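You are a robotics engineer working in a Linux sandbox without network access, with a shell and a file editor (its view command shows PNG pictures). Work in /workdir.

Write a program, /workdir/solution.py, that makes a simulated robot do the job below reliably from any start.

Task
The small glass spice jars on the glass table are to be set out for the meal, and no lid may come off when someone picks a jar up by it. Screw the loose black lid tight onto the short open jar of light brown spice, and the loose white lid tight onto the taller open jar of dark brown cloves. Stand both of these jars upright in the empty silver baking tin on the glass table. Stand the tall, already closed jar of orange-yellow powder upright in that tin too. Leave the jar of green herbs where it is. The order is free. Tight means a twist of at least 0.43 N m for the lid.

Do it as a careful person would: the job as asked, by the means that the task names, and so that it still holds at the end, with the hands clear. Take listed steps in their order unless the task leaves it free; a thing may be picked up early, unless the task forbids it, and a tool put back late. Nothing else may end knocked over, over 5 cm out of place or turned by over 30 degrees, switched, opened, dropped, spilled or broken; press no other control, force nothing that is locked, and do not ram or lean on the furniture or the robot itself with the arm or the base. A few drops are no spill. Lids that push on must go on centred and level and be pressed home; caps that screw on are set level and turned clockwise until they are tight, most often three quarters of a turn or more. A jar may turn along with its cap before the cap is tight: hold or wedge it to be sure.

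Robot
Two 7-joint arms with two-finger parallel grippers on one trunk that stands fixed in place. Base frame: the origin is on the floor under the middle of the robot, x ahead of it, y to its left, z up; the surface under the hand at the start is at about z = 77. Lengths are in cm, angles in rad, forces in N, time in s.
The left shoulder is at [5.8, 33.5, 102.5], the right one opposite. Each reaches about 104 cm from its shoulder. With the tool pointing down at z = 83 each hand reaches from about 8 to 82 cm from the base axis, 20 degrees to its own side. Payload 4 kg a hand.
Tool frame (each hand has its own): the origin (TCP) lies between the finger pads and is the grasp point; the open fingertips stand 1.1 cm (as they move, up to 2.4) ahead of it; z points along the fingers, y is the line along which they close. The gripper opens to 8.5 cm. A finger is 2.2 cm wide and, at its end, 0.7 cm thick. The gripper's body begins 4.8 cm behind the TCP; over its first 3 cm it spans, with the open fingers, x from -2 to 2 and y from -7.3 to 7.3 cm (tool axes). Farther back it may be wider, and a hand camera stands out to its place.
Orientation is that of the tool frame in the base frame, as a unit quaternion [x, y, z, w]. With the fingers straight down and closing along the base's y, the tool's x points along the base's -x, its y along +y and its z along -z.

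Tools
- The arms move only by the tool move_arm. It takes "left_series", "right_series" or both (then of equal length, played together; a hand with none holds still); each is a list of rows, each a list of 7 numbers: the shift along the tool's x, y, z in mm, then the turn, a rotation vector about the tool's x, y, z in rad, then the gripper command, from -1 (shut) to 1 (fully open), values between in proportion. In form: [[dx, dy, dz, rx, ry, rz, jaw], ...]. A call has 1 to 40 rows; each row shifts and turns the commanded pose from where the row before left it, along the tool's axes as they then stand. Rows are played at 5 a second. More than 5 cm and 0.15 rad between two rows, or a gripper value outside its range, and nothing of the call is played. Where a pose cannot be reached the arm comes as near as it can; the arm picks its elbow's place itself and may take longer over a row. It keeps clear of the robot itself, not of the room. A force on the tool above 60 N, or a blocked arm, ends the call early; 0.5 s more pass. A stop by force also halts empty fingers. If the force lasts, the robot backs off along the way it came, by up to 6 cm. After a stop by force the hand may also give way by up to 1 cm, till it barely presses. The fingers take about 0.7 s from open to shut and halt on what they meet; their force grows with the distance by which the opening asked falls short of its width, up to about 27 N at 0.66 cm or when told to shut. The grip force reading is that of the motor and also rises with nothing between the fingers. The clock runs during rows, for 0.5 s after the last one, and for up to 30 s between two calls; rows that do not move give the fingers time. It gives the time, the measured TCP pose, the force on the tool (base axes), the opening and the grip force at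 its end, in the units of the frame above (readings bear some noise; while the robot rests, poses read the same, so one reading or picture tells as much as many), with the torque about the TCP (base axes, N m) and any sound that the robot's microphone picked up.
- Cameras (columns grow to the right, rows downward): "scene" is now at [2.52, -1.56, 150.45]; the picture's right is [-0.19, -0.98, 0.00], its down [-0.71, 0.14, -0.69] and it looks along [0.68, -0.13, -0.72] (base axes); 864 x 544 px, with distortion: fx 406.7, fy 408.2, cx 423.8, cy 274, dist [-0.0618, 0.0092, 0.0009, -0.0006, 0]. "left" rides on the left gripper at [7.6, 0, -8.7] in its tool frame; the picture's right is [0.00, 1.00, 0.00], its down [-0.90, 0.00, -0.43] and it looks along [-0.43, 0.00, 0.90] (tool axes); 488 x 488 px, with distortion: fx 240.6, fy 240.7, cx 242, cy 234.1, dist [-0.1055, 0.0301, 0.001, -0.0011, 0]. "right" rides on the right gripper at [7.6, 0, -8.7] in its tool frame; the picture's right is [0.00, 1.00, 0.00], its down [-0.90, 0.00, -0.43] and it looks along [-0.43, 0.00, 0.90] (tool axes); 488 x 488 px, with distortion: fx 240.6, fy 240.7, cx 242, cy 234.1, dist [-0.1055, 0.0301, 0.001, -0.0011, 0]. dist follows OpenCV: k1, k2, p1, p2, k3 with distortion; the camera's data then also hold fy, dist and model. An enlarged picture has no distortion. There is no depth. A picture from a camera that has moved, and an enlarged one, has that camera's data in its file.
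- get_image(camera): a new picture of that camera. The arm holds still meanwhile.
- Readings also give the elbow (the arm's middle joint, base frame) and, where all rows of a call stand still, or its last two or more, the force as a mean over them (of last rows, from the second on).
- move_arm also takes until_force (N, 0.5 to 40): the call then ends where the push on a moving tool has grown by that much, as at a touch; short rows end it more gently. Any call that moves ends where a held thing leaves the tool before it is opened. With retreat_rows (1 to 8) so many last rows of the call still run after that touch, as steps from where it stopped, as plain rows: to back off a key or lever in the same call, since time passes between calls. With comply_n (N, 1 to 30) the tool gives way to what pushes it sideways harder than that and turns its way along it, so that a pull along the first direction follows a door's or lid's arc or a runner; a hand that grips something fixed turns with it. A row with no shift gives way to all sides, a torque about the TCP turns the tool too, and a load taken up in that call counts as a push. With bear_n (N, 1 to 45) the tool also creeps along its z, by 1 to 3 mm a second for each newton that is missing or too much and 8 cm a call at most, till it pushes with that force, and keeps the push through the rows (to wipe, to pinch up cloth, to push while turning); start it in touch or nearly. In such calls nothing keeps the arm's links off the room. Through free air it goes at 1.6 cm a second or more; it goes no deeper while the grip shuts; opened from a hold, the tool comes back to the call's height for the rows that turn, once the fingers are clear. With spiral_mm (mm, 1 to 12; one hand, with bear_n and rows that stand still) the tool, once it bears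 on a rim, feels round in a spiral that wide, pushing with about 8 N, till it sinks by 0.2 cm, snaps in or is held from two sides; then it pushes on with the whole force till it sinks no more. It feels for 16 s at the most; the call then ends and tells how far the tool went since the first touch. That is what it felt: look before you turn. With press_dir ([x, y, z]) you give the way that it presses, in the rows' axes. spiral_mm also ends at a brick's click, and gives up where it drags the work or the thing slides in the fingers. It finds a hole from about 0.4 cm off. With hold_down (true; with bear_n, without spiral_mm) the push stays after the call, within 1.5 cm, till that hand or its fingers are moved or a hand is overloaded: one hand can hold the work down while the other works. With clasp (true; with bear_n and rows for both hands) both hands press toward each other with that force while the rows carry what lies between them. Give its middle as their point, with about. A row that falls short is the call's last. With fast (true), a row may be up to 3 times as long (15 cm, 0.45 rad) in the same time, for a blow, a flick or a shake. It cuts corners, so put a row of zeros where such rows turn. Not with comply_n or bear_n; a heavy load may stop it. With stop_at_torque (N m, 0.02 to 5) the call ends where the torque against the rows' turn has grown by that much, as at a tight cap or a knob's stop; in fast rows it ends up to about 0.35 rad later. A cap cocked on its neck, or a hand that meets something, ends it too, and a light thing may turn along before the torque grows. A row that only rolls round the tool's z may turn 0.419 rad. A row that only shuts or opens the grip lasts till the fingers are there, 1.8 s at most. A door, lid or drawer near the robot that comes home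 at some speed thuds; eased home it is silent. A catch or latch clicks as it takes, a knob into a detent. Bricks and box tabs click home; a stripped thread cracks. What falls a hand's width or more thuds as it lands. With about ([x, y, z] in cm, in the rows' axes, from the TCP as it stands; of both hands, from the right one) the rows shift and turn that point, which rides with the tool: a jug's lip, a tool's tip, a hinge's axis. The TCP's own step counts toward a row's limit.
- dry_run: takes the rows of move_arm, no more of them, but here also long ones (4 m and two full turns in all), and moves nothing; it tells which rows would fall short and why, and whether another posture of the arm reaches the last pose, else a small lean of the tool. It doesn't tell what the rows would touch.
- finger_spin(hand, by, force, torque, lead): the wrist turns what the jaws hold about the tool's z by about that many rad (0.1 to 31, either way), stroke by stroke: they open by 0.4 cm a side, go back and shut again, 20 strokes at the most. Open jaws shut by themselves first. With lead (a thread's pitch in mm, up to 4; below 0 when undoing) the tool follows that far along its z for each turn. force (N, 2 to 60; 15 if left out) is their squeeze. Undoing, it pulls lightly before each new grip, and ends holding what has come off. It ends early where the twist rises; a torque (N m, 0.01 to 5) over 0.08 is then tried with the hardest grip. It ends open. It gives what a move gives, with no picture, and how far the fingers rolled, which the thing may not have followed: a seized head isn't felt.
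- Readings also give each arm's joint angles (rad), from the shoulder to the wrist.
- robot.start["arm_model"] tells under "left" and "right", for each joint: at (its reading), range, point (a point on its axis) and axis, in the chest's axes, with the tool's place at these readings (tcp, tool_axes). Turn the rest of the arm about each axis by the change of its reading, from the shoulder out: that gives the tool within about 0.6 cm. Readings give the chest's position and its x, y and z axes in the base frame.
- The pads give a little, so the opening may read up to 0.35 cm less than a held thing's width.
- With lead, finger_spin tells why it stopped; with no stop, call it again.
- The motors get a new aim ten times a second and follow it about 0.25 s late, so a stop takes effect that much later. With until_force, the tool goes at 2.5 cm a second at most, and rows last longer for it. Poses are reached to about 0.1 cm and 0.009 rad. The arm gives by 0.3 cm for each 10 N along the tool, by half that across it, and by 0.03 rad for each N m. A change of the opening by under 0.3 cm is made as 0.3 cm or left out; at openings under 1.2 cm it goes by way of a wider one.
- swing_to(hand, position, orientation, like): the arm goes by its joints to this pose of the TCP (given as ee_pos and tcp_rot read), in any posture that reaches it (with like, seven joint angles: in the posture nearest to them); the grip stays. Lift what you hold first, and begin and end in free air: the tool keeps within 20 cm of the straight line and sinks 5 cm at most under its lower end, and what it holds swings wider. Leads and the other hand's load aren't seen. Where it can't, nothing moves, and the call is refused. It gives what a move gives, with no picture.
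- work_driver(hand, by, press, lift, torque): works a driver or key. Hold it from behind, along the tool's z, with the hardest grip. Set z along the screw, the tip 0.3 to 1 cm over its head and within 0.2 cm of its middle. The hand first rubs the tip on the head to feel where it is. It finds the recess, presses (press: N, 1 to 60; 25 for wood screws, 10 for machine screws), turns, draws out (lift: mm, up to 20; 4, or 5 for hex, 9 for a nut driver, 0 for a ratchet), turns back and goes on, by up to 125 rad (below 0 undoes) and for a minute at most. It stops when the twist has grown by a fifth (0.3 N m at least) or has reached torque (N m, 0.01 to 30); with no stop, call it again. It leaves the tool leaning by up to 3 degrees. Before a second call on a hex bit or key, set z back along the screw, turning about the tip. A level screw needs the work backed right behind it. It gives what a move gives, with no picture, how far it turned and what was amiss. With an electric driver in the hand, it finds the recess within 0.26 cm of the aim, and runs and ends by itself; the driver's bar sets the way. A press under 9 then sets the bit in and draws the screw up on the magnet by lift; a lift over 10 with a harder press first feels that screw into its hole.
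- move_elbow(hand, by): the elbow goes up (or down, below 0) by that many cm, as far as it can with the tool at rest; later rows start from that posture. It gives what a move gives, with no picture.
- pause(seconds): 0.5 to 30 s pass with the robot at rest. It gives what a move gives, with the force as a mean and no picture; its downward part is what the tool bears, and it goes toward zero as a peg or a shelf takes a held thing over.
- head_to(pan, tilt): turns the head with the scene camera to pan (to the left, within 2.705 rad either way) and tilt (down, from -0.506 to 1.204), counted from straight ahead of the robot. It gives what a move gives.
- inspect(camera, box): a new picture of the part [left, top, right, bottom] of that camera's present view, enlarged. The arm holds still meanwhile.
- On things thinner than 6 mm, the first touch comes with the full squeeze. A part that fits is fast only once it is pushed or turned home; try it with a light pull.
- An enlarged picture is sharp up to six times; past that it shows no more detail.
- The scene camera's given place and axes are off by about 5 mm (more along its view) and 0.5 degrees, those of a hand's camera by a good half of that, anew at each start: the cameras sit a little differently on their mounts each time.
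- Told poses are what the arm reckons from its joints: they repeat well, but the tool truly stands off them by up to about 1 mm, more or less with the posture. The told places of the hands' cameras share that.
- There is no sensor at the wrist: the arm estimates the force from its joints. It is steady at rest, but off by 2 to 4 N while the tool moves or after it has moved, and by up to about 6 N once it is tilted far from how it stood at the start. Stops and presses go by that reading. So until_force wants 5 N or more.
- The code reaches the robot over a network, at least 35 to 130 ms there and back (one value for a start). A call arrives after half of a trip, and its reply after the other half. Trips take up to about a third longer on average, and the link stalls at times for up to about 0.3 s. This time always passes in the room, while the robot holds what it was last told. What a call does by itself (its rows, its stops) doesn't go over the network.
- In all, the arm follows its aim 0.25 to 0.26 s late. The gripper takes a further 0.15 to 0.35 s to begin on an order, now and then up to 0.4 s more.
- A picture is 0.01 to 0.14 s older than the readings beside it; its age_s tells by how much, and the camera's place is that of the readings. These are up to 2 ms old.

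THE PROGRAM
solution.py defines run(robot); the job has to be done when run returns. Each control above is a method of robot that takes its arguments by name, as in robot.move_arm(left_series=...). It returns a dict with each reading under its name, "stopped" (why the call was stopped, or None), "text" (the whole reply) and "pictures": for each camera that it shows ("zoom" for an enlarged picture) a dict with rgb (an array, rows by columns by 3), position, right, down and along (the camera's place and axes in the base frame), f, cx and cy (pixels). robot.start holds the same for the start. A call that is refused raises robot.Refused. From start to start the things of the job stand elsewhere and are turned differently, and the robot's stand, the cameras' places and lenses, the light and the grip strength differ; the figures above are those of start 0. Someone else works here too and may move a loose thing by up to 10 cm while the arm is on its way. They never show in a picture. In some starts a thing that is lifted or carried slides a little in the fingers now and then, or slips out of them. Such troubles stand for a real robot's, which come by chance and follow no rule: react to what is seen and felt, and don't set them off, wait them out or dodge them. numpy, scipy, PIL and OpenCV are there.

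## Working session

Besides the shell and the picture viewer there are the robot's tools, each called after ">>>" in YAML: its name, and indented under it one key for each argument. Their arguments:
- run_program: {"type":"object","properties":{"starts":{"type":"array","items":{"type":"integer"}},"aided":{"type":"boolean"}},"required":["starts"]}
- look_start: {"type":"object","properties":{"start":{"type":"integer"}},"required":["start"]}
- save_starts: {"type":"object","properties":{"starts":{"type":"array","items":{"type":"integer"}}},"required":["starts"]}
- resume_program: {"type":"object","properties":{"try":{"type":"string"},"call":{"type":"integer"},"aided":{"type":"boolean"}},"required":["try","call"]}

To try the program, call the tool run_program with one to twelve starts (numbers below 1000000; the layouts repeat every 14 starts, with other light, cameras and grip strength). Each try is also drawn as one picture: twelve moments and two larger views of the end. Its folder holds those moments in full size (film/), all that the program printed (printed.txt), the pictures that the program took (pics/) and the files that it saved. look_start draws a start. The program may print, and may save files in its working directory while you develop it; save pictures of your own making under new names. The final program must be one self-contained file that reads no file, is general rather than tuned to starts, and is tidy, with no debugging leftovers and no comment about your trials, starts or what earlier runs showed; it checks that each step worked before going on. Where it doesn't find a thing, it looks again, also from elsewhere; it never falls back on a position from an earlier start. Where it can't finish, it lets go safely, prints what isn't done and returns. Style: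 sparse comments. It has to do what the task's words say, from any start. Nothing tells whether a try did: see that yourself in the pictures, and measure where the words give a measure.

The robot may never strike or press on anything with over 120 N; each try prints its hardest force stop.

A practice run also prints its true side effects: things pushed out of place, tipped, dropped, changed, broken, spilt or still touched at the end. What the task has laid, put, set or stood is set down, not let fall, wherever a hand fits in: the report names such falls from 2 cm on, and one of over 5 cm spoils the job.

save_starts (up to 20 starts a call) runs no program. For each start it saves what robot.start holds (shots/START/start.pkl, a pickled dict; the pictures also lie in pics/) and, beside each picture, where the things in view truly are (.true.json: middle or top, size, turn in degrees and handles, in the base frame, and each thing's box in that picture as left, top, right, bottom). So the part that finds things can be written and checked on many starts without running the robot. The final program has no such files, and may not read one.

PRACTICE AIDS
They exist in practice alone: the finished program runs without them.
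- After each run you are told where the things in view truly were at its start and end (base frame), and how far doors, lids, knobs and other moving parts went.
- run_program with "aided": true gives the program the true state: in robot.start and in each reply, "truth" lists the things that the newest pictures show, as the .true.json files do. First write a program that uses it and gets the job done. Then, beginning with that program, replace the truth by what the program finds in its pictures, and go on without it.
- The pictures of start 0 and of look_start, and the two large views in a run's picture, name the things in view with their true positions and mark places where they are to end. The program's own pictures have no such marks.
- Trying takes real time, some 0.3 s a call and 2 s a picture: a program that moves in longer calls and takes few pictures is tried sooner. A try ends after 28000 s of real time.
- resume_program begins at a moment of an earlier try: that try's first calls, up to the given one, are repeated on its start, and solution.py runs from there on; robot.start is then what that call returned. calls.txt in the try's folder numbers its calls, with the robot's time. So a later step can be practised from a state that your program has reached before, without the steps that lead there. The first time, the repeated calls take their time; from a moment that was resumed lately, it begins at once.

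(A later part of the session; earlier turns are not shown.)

```bash
cd /workdir && ls && cat build.sh && wc -l dev/*.py && cat dev/p0_head.py dev/p1_see.py
```

```text
__pycache__
build.sh
camlib.py
crop.py
dev
evalp.py
mos.py
pics
pr.sh
ringgeo.py
runs
shots
solution.py
start0
tr.py
#!/bin/bash
cd /workdir; cat dev/p0_head.py dev/p1_see.py dev/p2_shape.py dev/p3_hand.py dev/p4_plan.py dev/p5_job.py > solution.py
if [ "$1" != final ]; then cat dev/dbg.py >> solution.py; fi
if [ -n "$2" ]; then cat $2 >> solution.py; fi
python3 -m py_compile solution.py
   52 dev/base.py
   38 dev/dbg.py
   97 dev/p0_head.py
  178 dev/p1_see.py
   72 dev/p2_shape.py
  153 dev/p3_hand.py
  130 dev/p4_plan.py
  316 dev/p5_job.py
 1036 total
"""Screw the loose lids onto the two open spice jars and stand three jars in the baking tin.

The right hand holds a jar from the side while the left hand seats and turns its lid.
Lengths are in cm and angles in rad. A hand's pose is (x, y, z, heading, lean): the heading
points to the camera's side of the hand, and the fingers lean that way from straight down.
"""
from dataclasses import dataclass
from functools import lru_cache
from itertools import product

import cv2
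import numpy as np
from scipy.ndimage import maximum_filter
from scipy.spatial import Delaunay
from scipy.spatial.transform import Rotation

rad = np.radians

TABLE = 77.0
AREA = (28.0, 108.0, -48.0, 48.0)
JAR_RADIUS, LID_RADIUS, LID_HEIGHT = 2.6, 2.2, 1.3
RING_RADIUS, RING_DEPTH = 1.98, 1.25
CAP_RISE = 0.35
TIN_HALF, TIN_HEIGHT = np.array([13.0, 9.0]), 3.0

HOVER = TABLE + 19.5
HOLD_LEAN, STANDOFF = rad(76), 7.0
STROKE = rad(80)
TIGHT, TIGHTEN_TO = 0.43, 0.8
SEEN = 0.55

PARKED = {"left": (42, 40, 108, rad(-60), 0), "right": (42, -42, 108, rad(60), 0)}
LOOKOUTS = [
    {"left": (57, 29, 110, rad(-90), rad(35)), "right": (58, -28, 110, rad(90), rad(32))},
    {"left": (66, 22, 106, rad(-55), rad(32)), "right": (66, -22, 106, rad(50), rad(32))},
    {"left": (44, 20, 106, rad(-65), rad(25)), "right": (46, -24, 106, rad(60), rad(25))},
]


class Setback(Exception):
    """A step did not work; the job goes on after a fresh look."""


@dataclass(eq=False)
class Thing:
    name: str
    height: float
    shade: int  # of its lid or neck ring: 1 white, 0 grey, -1 black
    filling: str = None
    is_lid: bool = False
    is_open: bool = False
    xy: np.ndarray = None

    @property
    def radius(self):
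        return LID_RADIUS if self.is_lid else JAR_RADIUS

    @property
    def top(self):
        return TABLE + self.height


@dataclass
class Tin:
    xy: np.ndarray
    yaw: float

    @property
    def axes(self):
        return np.array([unit(self.yaw), unit(self.yaw + np.pi / 2)])

    def inset(self, xy):
        """How far points lie inside the rim; below zero outside."""
        over = np.abs((xy - self.xy) @ self.axes.T) - TIN_HALF + 1.5
        return 1.5 - np.linalg.norm(np.maximum(over, 0), axis=-1) - np.minimum(over.max(-1), 0)


def unit(angle):
    return np.array([np.cos(angle), np.sin(angle)])


def wrap(angle):
    return (angle + np.pi) % (2 * np.pi) - np.pi


def dist(a, b):
    return float(np.linalg.norm(np.asarray(a) - b))


def ramp(value, low, high):
    return np.clip((value - low) / (high - low), 0, 1)


def tip_length(gap):
    return 2.4 - 1.3 * (gap / 8.5) ** 2.7


# ---------------------------------------------------------------- seeing

class View:
    """A picture as log brightness, redness and yellowness, sampled at places in the room."""

    def __init__(self, picture, slack):
        self.slack = slack
        self.origin = np.array(picture["position"], float)
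        self.axes = np.array([picture[k] for k in ("right", "down", "along")], float)
        self.lens = (picture["f"], picture.get("fy", picture["f"]), picture["cx"], picture["cy"])
        self.distortion = picture.get("dist", np.zeros(5))
        smooth = cv2.GaussianBlur(np.asarray(picture["rgb"], np.float32), (0, 0), 0.6)
        r, g, b = np.moveaxis(np.log(smooth + 12), 2, 0)
        light = np.log(smooth @ np.float32([0.4, 0.45, 0.15]) + 12)
        self.image = np.dstack([light, r - g, (r + g) / 2 - b, np.ones_like(r)])

    def project(self, points):
        x, y, z = np.moveaxis((points - self.origin) @ self.axes.T, -1, 0)
        x, y = (np.clip(a / np.maximum(z, 0.5), -1.6, 1.6) for a in (x, y))
        k1, k2, p1, p2, _ = self.distortion
        r2 = x * x + y * y
        gain = 1 + k1 * r2 + k2 * r2 * r2
        fx, fy, cx, cy = self.lens
        u = fx * (x * gain + 2 * p1 * x * y + p2 * (r2 + 2 * x * x)) + cx
        v = fy * (y * gain + 2 * p2 * x * y + p1 * (r2 + 2 * y * y)) + cy
        return np.stack([u, v], -1).astype(np.float32)

    def hide(self, corners):
        hull = cv2.convexHull(self.project(corners).round().astype(np.int32))
        cv2.fillConvexPoly(self.image, hull, (0, 0, 0, 0))

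    def plane(self, xs, ys, z):
        """Colours on a level grid, and which of them are in sight."""
        grid = np.stack(np.meshgrid(xs, ys, [z], indexing="ij"), -1)[:, :, 0]
        seen = cv2.remap(self.image, self.project(grid), None, cv2.INTER_LINEAR)
        return np.moveaxis(seen[..., :3], 2, 0).copy(), seen[..., 3] > 0.99


def grid_over(area, cell, border=0):
    x0, x1, y0, y1 = area
    return [low + cell * np.arange(-border, int((high - low) / cell) + 1 + border)
            for low, high in ((x0, x1), (y0, y1))]


def around(xy, reach):
    return xy[0] - reach, xy[0] + reach, xy[1] - reach, xy[1] + reach


def filling_match(view, thing, xs, ys):
    """How well the colour under a lid fits the jar's spice; 1 where the view can't tell."""
    best, known = 0.0, False
    for height in (1.0, 2.2, 0.55 * thing.height):
        (light, red, yellow), seen = view.plane(xs, ys, TABLE + height)
        match = {"orange": ramp(yellow, 0.4, 0.7) * ramp(red, 0.1, 0.2) * ramp(light, 3.6, 4.0),
                 "brown": ramp(light, 4.5, 4.1) * ramp(red, 0.0, 0.1),
                 "green": ramp(light, 4.6, 4.2) * ramp(red, 0.1, 0.0)}[thing.filling]
        best, known = np.maximum(best, match * seen), known | seen
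    sideways = np.hypot(xs[:, None] - view.origin[0], ys[None] - view.origin[1])
    known = known & (sideways * (thing.height - 2.2) / (view.origin[2] - TABLE) > 3.0)
    return np.where(known, best, 1.0)


def outline_score(view, thing, area, cell, spokes=24, edge=0.22):
    """For each place in the area: how well the thing's lid or neck ring fits, and if it shows."""
    pad = int(2.8 / cell)
    xs, ys = grid_over(area, cell)
    wide = grid_over(area, cell, pad)
    ways = [unit(a) for a in np.arange(spokes) * 2 * np.pi / spokes]
    top, seen = view.plane(*wide, thing.top - RING_DEPTH * thing.is_open)

    def at(image, offset):
        i, j = np.rint(offset / cell).astype(int) + pad
        return image[..., i:i + len(xs), j:j + len(ys)]

    def ring_fit(way):
        ring, outer, inner = (at(top[0], (RING_RADIUS + side * (edge + 0.25)) * way)
                              for side in (0, 1, -1))
        ridge = np.minimum(thing.shade * (ring - outer), thing.shade * (ring - inner))
        return np.clip(ridge / 0.2, -0.5, 1)

    def lid_fit(way):
        inside, out = at(top, (LID_RADIUS - edge - 0.05) * way), (LID_RADIUS + edge) * way
        if thing.shade:
            facing = ((view.origin[0] - xs[:, None]) * way[0]
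                      + (view.origin[1] - ys[None]) * way[1]) > LID_RADIUS
            contrast = thing.shade * (inside[0] - np.where(facing, at(foot, out), at(top[0], out)))
        else:
            contrast = np.abs(inside - at(top, out)).sum(0) / 1.5
        return np.clip(contrast / 0.25, -1, 1) - ramp(np.abs(inside - own).sum(0), 0.25, 0.9)

    prior = 1.0
    if not thing.is_open:
        foot = view.plane(*wide, thing.top - LID_HEIGHT)[0][0]
        own = sum(at(top, way) for way in ways[::2]) / len(ways[::2])
        tone = {1: (4.5, 4.9), 0: (4.1, 4.5), -1: (4.8, 4.4)}[thing.shade]
        prior = ramp(own[0], *tone) * ramp(np.abs(own[1:]).sum(0), 0.7, 0.35)
        if thing.filling:
            prior = prior * (0.4 + 0.6 * filling_match(view, thing, xs, ys))
    total = shown = 0.0
    for way in ways:
        visible = at(seen, (LID_RADIUS + edge) * way)
        total = total + (ring_fit if thing.is_open else lid_fit)(way) * visible
        shown = shown + visible
    return np.maximum(total / np.maximum(shown, 0.8 * spokes), 0) * prior, shown >= 0.7 * spokes


def search(views, thing, area, taken=(), cell=0.14):
    """The best place for a thing by all views together, and its score."""
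    total = weight = 0.0
    for view in views:
        score, shown = outline_score(view, thing, area, cell)
        spread = maximum_filter(score, 2 * int(view.slack / cell) + 1)
        total = total + cv2.GaussianBlur(spread.astype(np.float32), (0, 0), 0.3 / cell) * shown
        weight = weight + shown
    fused = total / np.maximum(weight, min(2, len(views)))
    xs, ys = grid_over(area, cell)
    for xy in taken:
        fused[np.hypot(xs[:, None] - xy[0], ys[None] - xy[1]) < 3.5] = 0
    i, j = np.unravel_index(fused.argmax(), fused.shape)
    return np.array([xs[i], ys[j]]), float(fused[i, j])


def pinpoint(view, thing, xy, reach=1.2, cell=0.03):
    """The thing's exact place near xy as one view has it, and its score."""
    area = around(xy, reach)
    score = np.mean([outline_score(view, thing, area, cell, 40, edge)[0]
                     for edge in (0.08, 0.22)], axis=0)
    xs, ys = grid_over(area, cell)
    peak = np.maximum(score - 0.9 * score.max(), 0) + 1e-12
    return np.array([peak.sum(1) @ xs, peak.sum(0) @ ys]) / peak.sum(), float(score.max())


def search_tin(views, area, cell=0.4):
    """The tin by the edges of its rim and its grey floor, and its score."""
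    pad = int(16.4 / cell)
    xs, ys = grid_over(area, cell)
    fine = grid_over(area, cell / 2, 2 * pad)
    size = (len(ys) + 2 * pad, len(xs) + 2 * pad)
    angles = rad(np.arange(0, 180, 2.5))
    edges, grey, sight = np.zeros((len(angles), size[1], size[0]), np.float32), 0.0, 0.0

    def coarse(image):
        image = cv2.GaussianBlur(image.astype(np.float32), (0, 0), 1.0)
        return np.pad(image, (0, 1))[::2, ::2][:size[1], :size[0]]

    for view in views:
        colour, seen = view.plane(*fine, TABLE + TIN_HEIGHT)
        seen = cv2.erode(seen.astype(np.uint8), np.ones((5, 5), np.uint8))
        gx, gy = np.gradient(colour, axis=(1, 2))
        xx, yy, xy = (coarse((a * b).sum(0) * seen) for a, b in ((gx, gx), (gy, gy), (gx, gy)))
        for k, angle in enumerate(angles):
            across = (xx - yy) * np.cos(2 * angle) + 2 * xy * np.sin(2 * angle)
            aligned = ramp(across / (xx + yy + 0.003), 0.3, 0.9).astype(np.float32)
            edges[k] += cv2.GaussianBlur(aligned, (0, 0), 0.7 * view.slack / cell)
        grey = grey + coarse(ramp(np.abs(colour[1]) + np.abs(colour[2]), 0.45, 0.25) * seen)
        sight = sight + coarse(seen)

    def summed(image, kernel):
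        return cv2.filter2D(image, -1, kernel / kernel.sum())[pad:-pad, pad:-pad]

    offsets = cell * np.arange(-pad, pad + 1)
    offsets = np.stack(np.meshgrid(offsets, offsets, indexing="ij"), -1)
    best = (None, -1.0)
    for k, yaw in enumerate(angles):
        u, v = np.moveaxis(np.abs(offsets @ Tin(0, yaw).axes.T) - TIN_HALF + 0.15, -1, 0)
        ends, sides = (ramp(np.abs(a), cell, 0) * (b < -1.5) for a, b in ((u, v), (v, u)))
        floor = 1.0 * (np.maximum(u, v) < -1.0)
        parts = [(edges[k], ends), (edges[(k + len(angles) // 2) % len(angles)], sides),
                 (grey, floor)]
        ends, sides, floor = (summed(image, kernel) / np.maximum(summed(sight, kernel), 0.9)
                              for image, kernel in parts)
        score = np.sqrt(np.maximum(ends * sides, 0)) * (0.3 + 0.7 * floor)
        i, j = np.unravel_index(score.argmax(), score.shape)
        if score[i, j] > best[1]:
            best = (Tin(np.array([xs[i], ys[j]]), yaw), float(score[i, j]))
    return best
```

```bash
cd /workdir && cat dev/p2_shape.py dev/p3_hand.py
```

```text
# ---------------------------------------------------------------- the hands' shape

def frame(pose):
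    (c, s), (level, lean) = unit(pose[3]), unit(pose[4])
    return np.array([[level * c, s, lean * c], [level * s, -c, lean * s], [lean, 0, -level]])


def box(xs, ys, zs, step=None):
    """A box's corners, or with a step a lattice that fills it."""
    return np.array(list(product(*(
        np.linspace(a, b, int(abs(b - a) / step) + 2 if step else 2) for a, b in (xs, ys, zs)))))


def gripper_parts(gap):
    """Corners of the convex parts of the gripper that its own camera sees, in tool axes."""
    half, tip = gap / 2, tip_length(gap)
    parts = [box((-2, 3.6), (-4, 4), (-5.0, -7.5))]
    for side in (1, -1):
        root = box((-1.4, 1.4), (side * half, side * (half + 2.2)), (tip - 4, tip - 4))
        parts.append(np.vstack([box((-1.2, 1.2), (side * half, side * (half + 0.9)), (tip, tip)), root]))
        parts.append(np.vstack([box((-2, 2), (side * (half - 0.3), side * (half + 3.4)), (tip - 4, tip - 5)),
                                box((-2, 2), (side * 0.5, side * 7.3), (-7.5, -7.5))]))
    return parts


@lru_cache(None)
def hand_lattice(gap):
    """Points that fill the hand and wrist at this opening, in tool axes."""
    half, tip = gap / 2, tip_length(gap)
    parts = [box((-2, 2), (-4, 4), (-4.8, -8), 1.5), box((6.3, 9.6), (-1.6, 1.6), (-7.8, -11.5), 1.5),
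             box((4, 8.5), (-4.7, 4.7), (-15, -18.5), 2.0)]
    for side in (1, -1):
        for back in np.arange(0, 4.5, 1.0):
            parts.append(box((-1.1, 1.1), (side * half, side * (half + 0.7 + 0.55 * back)),
                             (tip - back, tip - back), 1.2))
        parts.append(box((-2, 2), (side * half, side * (5 + 0.27 * gap)), (tip - 5, -8), 1.5))
    parts.append([[*unit(a) * (4.0 if z > -14 else 5.2), z]
                  for a in np.arange(0, 6.2, 0.39) for z in np.arange(-8, -37, -2.0)])
    return np.vstack(parts)


def hand_points(pose, gap):
    return hand_lattice(gap) @ frame(pose).T + pose[:3]


def raised(pose, by):
    return pose + [0, 0, by, 0, 0]


def hovering(pose):
    return raised(pose, max(HOVER - pose[2], 0))


def grasp_pose(thing, xy, heading, lean):
    if thing.is_lid:
        z = TABLE + 0.25 + tip_length(2 * LID_RADIUS) * np.cos(lean) + 1.1 * np.sin(lean)
    else:
        z = thing.top - 3.1
    return np.array([*xy, z, heading, lean])


def holding_pose(xy, heading, back=0.0):
    """The side grip on a jar at xy, drawn back along the fingers by so much."""
    pose = np.array([*xy, TABLE + 2.9, heading, HOLD_LEAN])
    pose[:3] -= (0.8 + back) * frame(pose)[:, 2]
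    return pose


def opening(thing):
    return 7.0 if thing.is_lid else 8.0


# ---------------------------------------------------------------- moving

class Link:
    """The robot with its newest readings."""

    def __init__(self, robot):
        self.robot = robot
        self.readings = dict(robot.start)

    def call(self, name, **arguments):
        try:
            reply = getattr(self.robot, name)(**arguments)
        except self.robot.Refused as refusal:
            raise Setback(f"{name} was refused: {refusal}") from None
        self.readings.update(reply)
        return reply


class Hand:
    """One arm; pose and axes are the commanded ones, from which rows count."""

    def __init__(self, link, side):
        self.link, self.side = link, side
        model = link.readings["arm_model"][side]
        self.shoulder = np.add(link.readings["chest position"], model["point"][1])
        self.roll_sign = -np.sign(np.dot(model["axis"][6], model["tool_axes"][2]))
        self.jaw = 2 * min(self.gap, 8.5) / 8.5 - 1
        self.load = None
        self.sync()

    def read(self, name):
        return np.array(self.link.readings[f"{self.side}_{name}"], float)

    @property
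    def gap(self):
        return float(self.read("finger_gap"))

    def outward(self, xy):
        return np.arctan2(xy[1] - self.shoulder[1], xy[0] - self.shoulder[0])

    def measured(self):
        place, axes = self.read("ee_pos"), Rotation.from_quat(self.read("tcp_rot")).as_matrix()
        rough = self.outward(place) + self.roll_sign * self.read("joint angles")[6]
        heading = rough + wrap(np.arctan2(axes[0, 1], -axes[1, 1]) - rough)
        lean = np.arctan2(axes[:2, 2] @ unit(heading), -axes[2, 2])
        return np.array([*place, heading, lean]), axes

    def sync(self):
        self.pose, self.axes = self.measured()

    def reaches(self, pose):
        wrist = pose[:3] - 31.0 * frame(pose)[:, 2]
        swing = abs(pose[3] - self.outward(pose))
        return 30 < dist(wrist, self.shoulder) < 70.5 and swing < rad(100 if pose[4] else 155)

    def rows(self, goals, step=4.0, turn=0.13):
        """Eased rows through the goals, and the pose after each."""
        pose, axes, rows, poses = self.pose, self.axes, [], []
        for goal in goals:
            way = np.asarray(goal, float) - pose
            need = max(np.linalg.norm(way[:3]) / step, np.linalg.norm(way[3:]) / turn)
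            shares = np.ones(1) if need < 0.5 else np.r_[0.4, np.ones(int(need + 0.2)), 0.4]
            for share in shares / shares.sum():
                after = frame(pose + share * way)
                rows.append([*(10 * share * way[:3] @ axes),
                             *Rotation.from_matrix(axes.T @ after).as_rotvec(), self.jaw])
                pose, axes = pose + share * way, after
                poses.append(pose)
        return np.array(rows).tolist(), poses

    def play(self, rows, **options):
        stopped = self.link.call("move_arm", **{f"{self.side}_series": rows}, **options)["stopped"]
        if stopped:
            self.sync()
        return stopped or ""

    def follow(self, goals, step=4.0, turn=0.13, **options):
        """Goes through the goals; gives the reason if the arm stopped on the way."""
        rows, poses = self.rows(goals, step, turn)
        for i in range(0, len(rows), 40):
            stopped = self.play(rows[i:i + 40], **options)
            if stopped:
                return stopped
            self.pose = poses[i:i + 40][-1]
            self.axes = frame(self.pose)
        return ""

    def move(self, *goals, **options):
        stopped = self.follow(goals, **options)
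        self.check_load()
        if stopped or dist(self.read("ee_pos"), self.pose[:3]) > 1.2:
            self.sync()
            raise Setback(f"the {self.side} hand did not get there ({stopped or 'fell short'})")

    def settle(self, goal):
        """In free air: trims the command until the measured place is the goal's."""
        for _ in range(3):
            miss = goal[:3] - self.read("ee_pos")
            if np.linalg.norm(miss) < 0.08:
                break
            self.follow([np.r_[self.pose[:3] + miss, goal[3:]]])
        self.pose = np.r_[goal[:3], self.pose[3:]]

    def touch(self, goal, force=6.0):
        """Goes slowly toward the goal; tells whether it met something."""
        stopped = self.follow([goal], step=0.3, until_force=force)
        self.check_load()
        return bool(stopped)

    def set_gap(self, gap):
        self.jaw = 2 * gap / 8.5 - 1
        self.play([[0.0] * 6 + [self.jaw]])

    def grip(self, thing, width):
        self.set_gap(0.0)
        if abs(self.gap - width + 0.05) > 0.3:
            raise Setback(f"the {self.side} hand has no proper grip on the {thing.name}")

    def check_load(self):
        if self.load and self.gap < 2 * self.load.radius - 1.3:
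            lost, self.load = self.load, None
            raise Setback(f"the {lost.name} slipped from the {self.side} hand")

    def can_follow(self, goals):
        rows, _ = self.rows(goals, step=25.0, turn=0.8)
        reply = self.link.call("dry_run", **{f"{self.side}_series": rows[:40]})
        return "fall short" not in reply["text"]

    def look(self):
        view = View(self.link.call("get_image", camera=self.side)["pictures"][self.side], 0.5)
        pose, axes = self.measured()
        for part in gripper_parts(self.gap):
            view.hide(part @ axes.T + pose[:3])
        return view


def move_together(goals):
    """Moves several hands at once, each to its goal."""
    plans = {hand: hand.rows([goal]) for hand, goal in goals.items()}
    count = max(len(rows) for rows, _ in plans.values())
    link = next(iter(goals)).link
    for i in range(0, count, 40):
        series = {f"{hand.side}_series": (rows + [[0.0] * 6 + [hand.jaw]] * count)[i:min(i + 40, count)]
                  for hand, (rows, _) in plans.items()}
        stopped = link.call("move_arm", **series)["stopped"]
        if stopped:
            break
    for hand in goals:
        hand.sync()
    if stopped:
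        raise Setback(f"the arms were stopped ({stopped})")
```

```bash
cd /workdir && cat dev/p4_plan.py dev/dbg.py
```

```text
# ---------------------------------------------------------------- planning

class Layout:
    """Where things stand, and which grips and ways keep clear of them."""

    def __init__(self, things):
        self.things, self.tin, self.known_top = things, None, None

    def mark_table(self):
        """The glass is hard to see, but it is there between all the things that stand on it."""
        corners = self.tin.xy + box((-1, 1), (-1, 1), (0, 0))[:, :2] * TIN_HALF @ self.tin.axes
        feet = [t.xy + 3.0 * unit(a) for t in self.things if t.xy is not None for a in range(6)]
        before = [] if self.known_top is None else [self.known_top.points]
        self.known_top = Delaunay(np.vstack([corners, feet, *before]))

    def on_table(self, xy):
        return self.known_top.find_simplex(xy) >= 0

    def in_tin(self, jar):
        return jar.xy is not None and self.tin.inset(jar.xy) > JAR_RADIUS - 0.4

    def clearance(self, points, skip=()):
        xy, z = points[:, :2], points[:, 2]
        gaps = [np.maximum(np.abs(self.tin.inset(xy)) - 0.3, z - TABLE - TIN_HEIGHT).min()]
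        gaps += [np.maximum(np.hypot(*(xy - t.xy).T) - t.radius, z - t.top).min()
                 for t in self.things if t.xy is not None and t not in skip]
        return min(gaps)

    def room(self, xy, skip=()):
        """The distance from xy to the nearest other thing, the tin counted as solid."""
        return min([-self.tin.inset(xy)] + [dist(xy, t.xy) - t.radius for t in self.things
                                            if t.xy is not None and t not in skip])

    def free_places(self, thing):
        places = [np.array(p) for p in product(*grid_over(AREA, 2.0))]
        return [p for p, ok in zip(places, self.on_table(np.array(places)))
                if ok and self.room(p, [thing]) > thing.radius + 3.0]

    def slots(self, jar):
        """Places in the tin with their costs; its ends come first, so that three jars fit."""
        others = [t.xy for t in self.things if t is not jar and t.xy is not None]
        slots = []
        for u, v in product(np.linspace(-8, 8, 9), (-4.0, -2.0, 0.0, 2.0, 4.0)):
            xy = self.tin.xy + np.array([u, v]) @ self.tin.axes
            gap = min([dist(xy, other) for other in others], default=99)
            if gap > 6.8:
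                slots.append((xy, 0.15 * (8 - abs(u)) + 0.3 * max(9 - gap, 0) + 0.03 * abs(v)))
        return slots

    def grips(self, hand, thing, xy, lean):
        """The best pose with this lean at which the hand can take or leave the thing at xy."""
        best = (np.inf, None)
        for swing in rad(sorted(range(-135, 136, 15), key=abs)):
            pose = grasp_pose(thing, xy, hand.outward(xy) + swing, lean)
            if 0.3 * abs(swing) > best[0]:
                break
            if hand.reaches(pose) and hand.reaches(hovering(pose)):
                clear = self.clearance(hand_points(pose, opening(thing)), [thing])
                cost = 0.3 * abs(swing) + max(2.0 - clear, 0)
                if clear > 0.5 and cost < best[0]:
                    best = (cost, pose)
        return best

    def transfers(self, hands, thing, goals):
        """Ways to take the thing to one of the goals as (hand, take, leave), the best first."""
        found = []
        for hand, lean in product(hands, rad([0, 10, 20, 30, 40])):
            cost, take = self.grips(hand, thing, thing.xy, lean)
            if take is None or (thing.is_lid and lean > rad(31)):
                continue
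            ends = self.endings(hand, thing, lean, goals)
            found += [(cost + extra + 1.5 * lean, hand, take, leave) for extra, leave in ends[:2]]
        return [plan[1:] for plan in sorted(found, key=lambda plan: plan[0])]

    def endings(self, hand, thing, lean, goals):
        ends = []
        for xy, extra in sorted(goals, key=lambda goal: goal[1]):
            if ends and extra > min(end[0] for end in ends):
                break
            cost, leave = self.grips(hand, thing, xy, lean)
            if leave is not None:
                ends.append((cost + extra, leave))
        return sorted(ends, key=lambda end: end[0])

    def route(self, hand, thing, start, goal):
        """Waypoints from a grip at table height to above the goal, low and round what's in the way."""
        rim = np.array([thing.radius * unit(a) for a in np.arange(0, 6.2, 0.39)])
        width = round(2 * thing.radius, 1)

        def passable(a, b, lift):
            for share in np.linspace(0, 1, int(dist(a[:2], b[:2]) / 1.5 + abs(a[3] - b[3]) * 5) + 2):
                pose = a + share * (b - a)
                foot = np.c_[rim + pose[:2], np.full(len(rim), TABLE + lift)]
                margin = 0.5 if min(dist(pose[:2], p[:2]) for p in (start, goal)) < 2 else 0.85
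                if self.clearance(np.vstack([hand_points(pose, width), foot]), [thing]) < margin:
                    return False
            return True

        way = goal - start
        aside = np.r_[unit(np.arctan2(way[1], way[0]) + np.pi / 2), 0, 0, 0]
        bends = [(0.5, 0)] + list(product((0.5, 0.2, 0.8, 0.0, 1.0), (3, -3, 6, -6, 9, -9, 13, -13)))
        for lift in (2.2, 4.2, 8.2, 10.5, 12.5):
            a, b = raised(start, lift), raised(goal, lift)
            for share, out in sorted(bends, key=lambda bend: abs(bend[1])):
                via = a + share * way + out * aside
                if out and not (self.on_table(via[:2]) and hand.reaches(via)):
                    continue
                if passable(a, via, lift) and passable(via, b, lift):
                    return [a, via, b] if out else [a, b]
        return [hovering(start), hovering(goal)]

    def hold_cost(self, holder, turner, jar, lid, xy):
        """The best heading from which to hold the jar at xy while the other hand turns its lid."""
        best = (np.inf, None)
        for heading in rad(range(40, 95, 6)):
            hold, ready = holding_pose(xy, heading), holding_pose(xy, heading, STANDOFF)
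            top = np.array([*xy, jar.top + 2.0, heading, 0.0])
            strokes = [top + [0, 0, 0, k * STROKE / 2, 0] for k in (-1, 0, 1)]
            if not (all(holder.reaches(p) for p in (hold, ready, hovering(ready)))
                    and all(turner.reaches(hovering(p)) for p in strokes)):
                continue
            clear = self.clearance(np.vstack(
                [hand_points(p, 8.5) for p in (hold, ready)] + [hand_points(p, 6.0) for p in strokes]),
                [jar, lid])
            cost = abs(heading - rad(66)) + 0.7 * max(2.5 - clear, 0)
            if clear > 1.0 and cost < best[0]:
                best = (cost, heading)
        return best




# ---- development logging
import os, time as _time, traceback as _tb
np.set_printoptions(precision=2, suppress=True, linewidth=200)
_log = open("log.txt", "w", buffering=1)
def LOG(*a): print(*a, file=_log)
_call = Link.call
_n = [0]
def _logged(self, name, **kw):
    r = _call(self, name, **kw); _n[0] += 1
    who = ">".join(f.name for f in _tb.extract_stack()[:-1] if f.name not in ("run", "work", "<module>", "_run_code", "_run_module_as_main", "play", "follow", "wrapped", "_run"))
    s = f"{_n[0]} {name} [{who}] "
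    if name in ("move_arm", "pause"):
        for h in ("left", "right"):
            if f"{h}_series" in kw or name == "pause":
                R = Rotation.from_quat(r[h + "_tcp_rot"]).as_matrix()
                s += f"t{r['time']} {h[0]} p{r[h+'_ee_pos']} az{np.degrees(np.arctan2(R[0,1],-R[1,1])):.1f} ln{np.degrees(np.arccos(-R[2,2])):.1f} F{r[h+'_force']} Tz{r['left_torque'][2]}/{r['right_torque'][2]} g{r[h+'_finger_gap']}/{r[h+'_grip_force']} "
        s += " ".join(f"{k}={v}" for k, v in kw.items() if not k.endswith("series"))
        for line in r["text"].split("\n"):
            if not line.startswith(("left_", "right_", "chest", "head pan", "time", "left joints", "right joints", "stops so far", "truth")):
                s += " || " + line.split("; the commanded")[0][:160]
    elif name == "dry_run":
        s += r["text"][:200]
    elif "truth" in r:
        s += " ".join(f"{t['name'][:5]}{t['centre']}{'/T%s' % t['tilt'] if t['tilt'] else ''}".replace(" ", "") for t in r["truth"])
    LOG(s)
    return r
Link.call = _logged
def _wrap(name):
    f = globals()[name]
    def wrapped(*a, **k):
        r = f(*a, **k); LOG("   ", name, getattr(a[1], "name", ""), r); return r
    globals()[name] = wrapped
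for _name in ("search", "pinpoint", "search_tin"): _wrap(_name)
_init = Setback.__init__
def _sb(self, msg): LOG("!!!", msg); _init(self, msg)
Setback.__init__ = _sb
```

```bash
cd /workdir && cat dev/p5_job.py
```

```text
# ---------------------------------------------------------------- the job

class Job:
    def __init__(self, robot):
        self.link = Link(robot)
        self.turner, self.holder = self.hands = Hand(self.link, "left"), Hand(self.link, "right")
        cloves = Thing("jar of cloves", 9.2, 1, "brown", is_open=True)
        cumin = Thing("jar of light brown spice", 6.8, -1, is_open=True)
        turmeric = Thing("jar of orange-yellow powder", 11.2, 0, "orange")
        self.herbs = Thing("jar of herbs", 8.2, 0, "green")
        self.jars = [turmeric, cloves, cumin]
        self.lids = {cloves: Thing("white lid", LID_HEIGHT, 1, is_lid=True),
                     cumin: Thing("black lid", LID_HEIGHT, -1, is_lid=True)}
        self.loose = [cloves, cumin]
        self.layout = Layout([*self.lids.values(), cloves, cumin, turmeric, self.herbs])

    # ---- looking

    def overview(self):
        x0, x1, y0, y1 = AREA
        self.link.call("head_to", pan=0.0, tilt=0.87)
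        whole = View(self.link.call("get_image", camera="scene")["pictures"]["scene"], 1.8)
        corners = whole.project(box((x0 + 4, x1 - 10), (y0 + 16, y1 - 16), (TABLE, TABLE + 6)))
        low = np.maximum(corners.min(0), 0)
        high = np.minimum(corners.max(0), whole.image.shape[1::-1])
        zoom = self.link.call("inspect", camera="scene", box=[int(v) for v in (*low, *high)])
        return View(zoom["pictures"]["zoom"], 1.8)

    def survey(self):
        """Finds everything anew, from further lookouts as long as something is missing."""
        layout, views = self.layout, []
        for lookout in LOOKOUTS:
            for hand in self.hands:
                hand.move(hovering(hand.pose))
            move_together({hand: lookout[hand.side] for hand in self.hands})
            views += [hand.look() for hand in self.hands]
            if len(views) == 2:
                views.append(self.overview())
            tin, score = search_tin(views, AREA)
            layout.tin = tin if score > 0.3 else None
            taken = []
            for thing in layout.things:
                xy, score = search(views, thing, AREA, taken)
                thing.xy = xy if score > SEEN else None
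                if thing.xy is not None:
                    taken.append(xy)
            if layout.tin and all(t.xy is not None for t in layout.things if t is not self.herbs):
                break
        if not layout.tin:
            raise Setback("the baking tin was not found")
        layout.mark_table()

    def spot(self, hand, thing):
        """Where the hand's camera has the thing, which must still be about where it was."""
        view = hand.look()
        xy, score = search([view], thing, around(thing.xy, 3.0))
        if score < SEEN or dist(xy, thing.xy) > 2.0:
            raise Setback(f"the {thing.name} is not where it was")
        return pinpoint(view, thing, xy)[0]

    def centre_on(self, hand, thing, heading):
        """Looks from two opposite sides, which cancels the camera's error; ends at heading."""
        away = heading - np.pi * np.sign(heading - hand.outward(thing.xy) or 1)
        places = []
        for side in (away, heading):
            self.travel(hand, np.array([*thing.xy, HOVER, side, 0.0]))
            places.append(self.spot(hand, thing))
        thing.xy = np.mean(places, axis=0)

    # ---- taking and leaving

    def other(self, hand):
        return self.holder if hand is self.turner else self.turner

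    def park(self, hand):
        if dist(hand.pose[:3], PARKED[hand.side][:3]) > 1.0:
            hand.move(hovering(hand.pose), PARKED[hand.side])

    def travel(self, hand, pose):
        self.park(self.other(hand))
        hand.move(hovering(hand.pose), hovering(pose))

    def take(self, hand, thing, pose):
        hand.set_gap(opening(thing))
        hand.move(raised(pose, 1.0), step=0.5, until_force=9.0)
        if thing.is_lid:
            hand.settle(raised(pose, 1.0))
        hand.move(pose, step=0.5)
        hand.grip(thing, 2 * thing.radius)
        hand.load = thing

    def leave(self, hand, pose):
        thing = hand.load
        if not hand.touch(raised(pose, -1.5)):
            raise Setback(f"nothing bears the {thing.name}")
        hand.load, thing.xy = None, pose[:2]
        hand.set_gap(opening(thing))
        hand.move(raised(hand.pose, 2.0), hovering(pose), step=3.0)
        thing.xy = self.spot(hand, thing)

    def transfer(self, thing, goals):
        """Takes the thing and carries it to above one of the goals."""
        for hand, take, leave in self.layout.transfers(self.hands, thing, goals)[:6]:
            self.park(self.other(hand))
            if hand.can_follow([hovering(hand.pose), hovering(take), take, raised(leave, 4), leave]):
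                break
        else:
            return None, None
        self.travel(hand, take)
        take[:2] = thing.xy = self.spot(hand, thing)
        self.take(hand, thing, take)
        hand.move(*self.layout.route(hand, thing, take, leave), step=2.0, turn=0.1)
        return hand, leave

    def relocate(self, thing, goals):
        hand, leave = self.transfer(thing, goals)
        if hand is None:
            raise Setback(f"neither hand can move the {thing.name}")
        self.leave(hand, leave)

    def stow(self, jar):
        layout = self.layout
        hand, leave = self.transfer(jar, layout.slots(jar))
        if hand is None:
            middle = np.array([52.0, 0.0])
            self.relocate(jar, [(p, 0.1 * dist(p, middle)) for p in layout.free_places(jar)])
            return
        self.leave(hand, leave)

    # ---- screwing

    def find_station(self, jar, lid):
        """Brings jar and lid to where both hands can work; gives the holding heading."""
        layout, turner = self.layout, self.turner

        def hold_cost(xy):
            return layout.hold_cost(self.holder, turner, jar, lid, xy)

        if hold_cost(jar.xy)[1] is None or layout.in_tin(jar):
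            places = [p for p in layout.free_places(jar) if 40 < dist(p, turner.shoulder[:2]) < 65]
            goals = [(p, hold_cost(p)[0] + 0.04 * dist(p, jar.xy) + 0.3 * max(9 - layout.room(p, [jar]), 0))
                     for p in places]
            self.relocate(jar, [goal for goal in goals if np.isfinite(goal[1])])
        if jar.is_open and layout.grips(turner, lid, lid.xy, 0.0)[1] is None:
            self.relocate(lid, [(p, 0.03 * dist(p, lid.xy) + 0.3 * max(9 - layout.room(p, [lid]), 0))
                                for p in layout.free_places(lid) if dist(p, turner.shoulder[:2]) < 63])
        heading = hold_cost(jar.xy)[1]
        if heading is None:
            raise Setback(f"there is no room to hold the {jar.name}")
        return heading

    def fetch_lid(self, jar, lid, heading):
        """Takes the lid by its middle and brings it beside the jar's mouth."""
        hand = self.turner
        take = self.layout.grips(hand, lid, lid.xy, 0.0)[1]
        if take is None:
            raise Setback(f"the {lid.name} is out of reach")
        self.centre_on(hand, lid, take[3])
        take[:2] = lid.xy
        self.take(hand, lid, take)
        wait = np.array([*jar.xy + 6.0 * unit(heading), take[2] + jar.height + 1.5, heading, 0.0])
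        foot = [*wait[:2], wait[2] - take[2] + TABLE]
        if self.layout.clearance(np.vstack([hand_points(wait, 4.4), foot]), [jar, lid]) < 3.0:
            wait = hovering(wait)
        over = max(t.height for t in self.layout.things
                   if t.xy is not None and (t is jar or dist(t.xy, jar.xy) < dist(lid.xy, jar.xy) + 14))
        level = max(take[2] + over + 1.5, wait[2])
        hand.move(raised(take, level - take[2]), raised(wait, level - wait[2]), wait, step=2.5, turn=0.1)
        return take[2] - TABLE

    def hold(self, jar, heading):
        hand, ready = self.holder, holding_pose(jar.xy, heading, STANDOFF)
        hand.set_gap(8.5)
        hand.move(np.r_[hand.pose[:3], heading, 0.0], raised(ready, 12.0) - [*6 * unit(heading), 0, 0, 0] * np.ones(5))
        hand.move(raised(ready, 8.0))
        self.spot(hand, jar)
        hand.move(ready, step=1.5)
        hand.move(holding_pose(jar.xy, heading, 1.0), step=0.5, until_force=9.0)
        hand.settle(holding_pose(jar.xy, heading, 1.0))
        hand.move(holding_pose(jar.xy, heading), step=0.5)
        hand.grip(jar, 2 * JAR_RADIUS)

    def seat(self, jar, lid, heading, reach):
        """Sets the lid on the neck; reach is how far its lower edge is below the grasp point."""
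        hand = self.turner
        above = np.array([*jar.xy, jar.top + reach + 0.6, heading + STROKE / 2, 0.0])
        hand.move(np.r_[above[:2], hand.pose[2], above[3:]], above, step=1.5)
        hand.settle(above)
        for _ in range(2):
            hand.play([[0.0] * 6 + [hand.jaw]] * 10, bear_n=10.0, spiral_mm=6.0)
            hand.check_load()
            hand.sync()
            if hand.pose[2] < jar.top + reach - 0.35:
                break
            hand.move(above, step=0.5)
        else:
            raise Setback(f"the {lid.name} did not go onto the neck")
        hand.load, jar.is_open, jar.height = None, False, jar.height + CAP_RISE
        self.layout.things.remove(lid)
        if dist(hand.pose[:2], jar.xy) < 0.35:
            jar.xy = hand.pose[:2]

    def twist(self):
        """The torque between the hands about the jar's axis, as each of them feels it."""
        return np.array([self.turner.read("torque")[2], -self.holder.read("torque")[2]])

    def regrip(self, jar, heading):
        hand = self.turner
        goal = np.array([*jar.xy, jar.top + 1.25, heading, 0.0])
        hand.set_gap(5.8)
        hand.move(goal, step=1.0)
        hand.settle(goal)
        hand.grip(jar, 2 * LID_RADIUS)

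    def tighten(self, jar, heading):
        hand, turned = self.turner, 0.0
        clockwise = np.array([0, 0, 0, -1.0, 0])
        for stroke in range(12):
            if stroke or dist(hand.pose[:2], jar.xy) > 0.2 or hand.gap > 5:
                self.regrip(jar, heading + STROKE / 2)
            before = hand.pose[3]
            stopped = hand.follow([hand.pose + STROKE * clockwise], bear_n=7.0, stop_at_torque=0.45)
            turned += before - hand.measured()[0][3]
            if stopped:
                break
        else:
            raise Setback(f"the lid of the {jar.name} does not come tight")
        self.regrip(jar, heading + STROKE / 2)
        self.link.call("pause", seconds=0.5)
        rest = self.twist()
        for _ in range(14):
            hand.follow([hand.pose + rad(3) * clockwise])
            felt = self.twist() - rest
            if felt.mean() > TIGHTEN_TO:
                break
        if felt.min() < TIGHT + 0.05:
            raise Setback(f"the lid of the {jar.name} took only {felt.mean():.2f} N m")
        print(f"The lid of the {jar.name} is tightened to {felt.mean():.2f} N m.")

    def close(self, jar):
        lid = self.lids[jar]
        heading = self.find_station(jar, lid)
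        self.centre_on(self.turner, jar, heading)
        if jar.is_open:
            reach = self.fetch_lid(jar, lid, heading)
        self.hold(jar, heading)
        if jar.is_open:
            self.seat(jar, lid, heading, reach)
        self.tighten(jar, heading)
        self.loose.remove(jar)
        self.let_go()

    # ---- the whole

    def let_go(self):
        """Sets down what is held, opens both hands and lifts them clear."""
        for hand in self.hands:
            if hand.load:
                self.put_aside(hand)
            if hand.jaw < 0:
                hand.set_gap(7.0 if hand.pose[4] < rad(60) else 8.5)
            if hand.pose[4] > rad(60):
                hand.follow([hand.pose - [*STANDOFF * frame(hand.pose)[:, 2], 0, 0]], step=1.5)
            hand.follow([hovering(hand.pose)], step=3.0)
        self.park(self.holder)

    def put_aside(self, hand):
        thing, here = hand.load, hand.pose
        goals = [(p, 0.1 * dist(p, here[:2])) for p in self.layout.free_places(thing)]
        leave = self.layout.endings(hand, thing, here[4] * (here[4] > 0.05), goals)[0][1]
        hand.follow([hovering(here), hovering(leave), raised(leave, 2.0)], step=2.0)
        hand.follow([raised(leave, -1.5)], step=0.3, until_force=6.0)
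        hand.load = None

    def to_do(self):
        steps = []
        for jar in self.jars:
            if jar in self.loose:
                steps.append((self.close, jar))
            if not self.layout.in_tin(jar):
                steps.append((self.stow, jar))
        return steps

    def next_step(self):
        for step, jar in self.to_do():
            if jar.xy is not None and not (jar.is_open and self.lids[jar].xy is None):
                return step, jar
        return None

    def work(self):
        fresh = False
        setbacks = 0
        self.survey()
        while setbacks < 3:
            try:
                if not self.next_step():
                    if fresh:
                        break
                    self.survey()
                    fresh = True
                    continue
                step, jar = self.next_step()
                fresh = False
                step(jar)
            except Setback as setback:
                print(f"Looking again: {setback}.")
                setbacks += 1
                self.let_go()
                self.survey()
                fresh = True
        for step, jar in self.to_do():
            print(f"Not done: the {jar.name} is not {'closed tight' if step == self.close else 'in the tin'}.")


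def run(robot):
    Job(robot).work()
```

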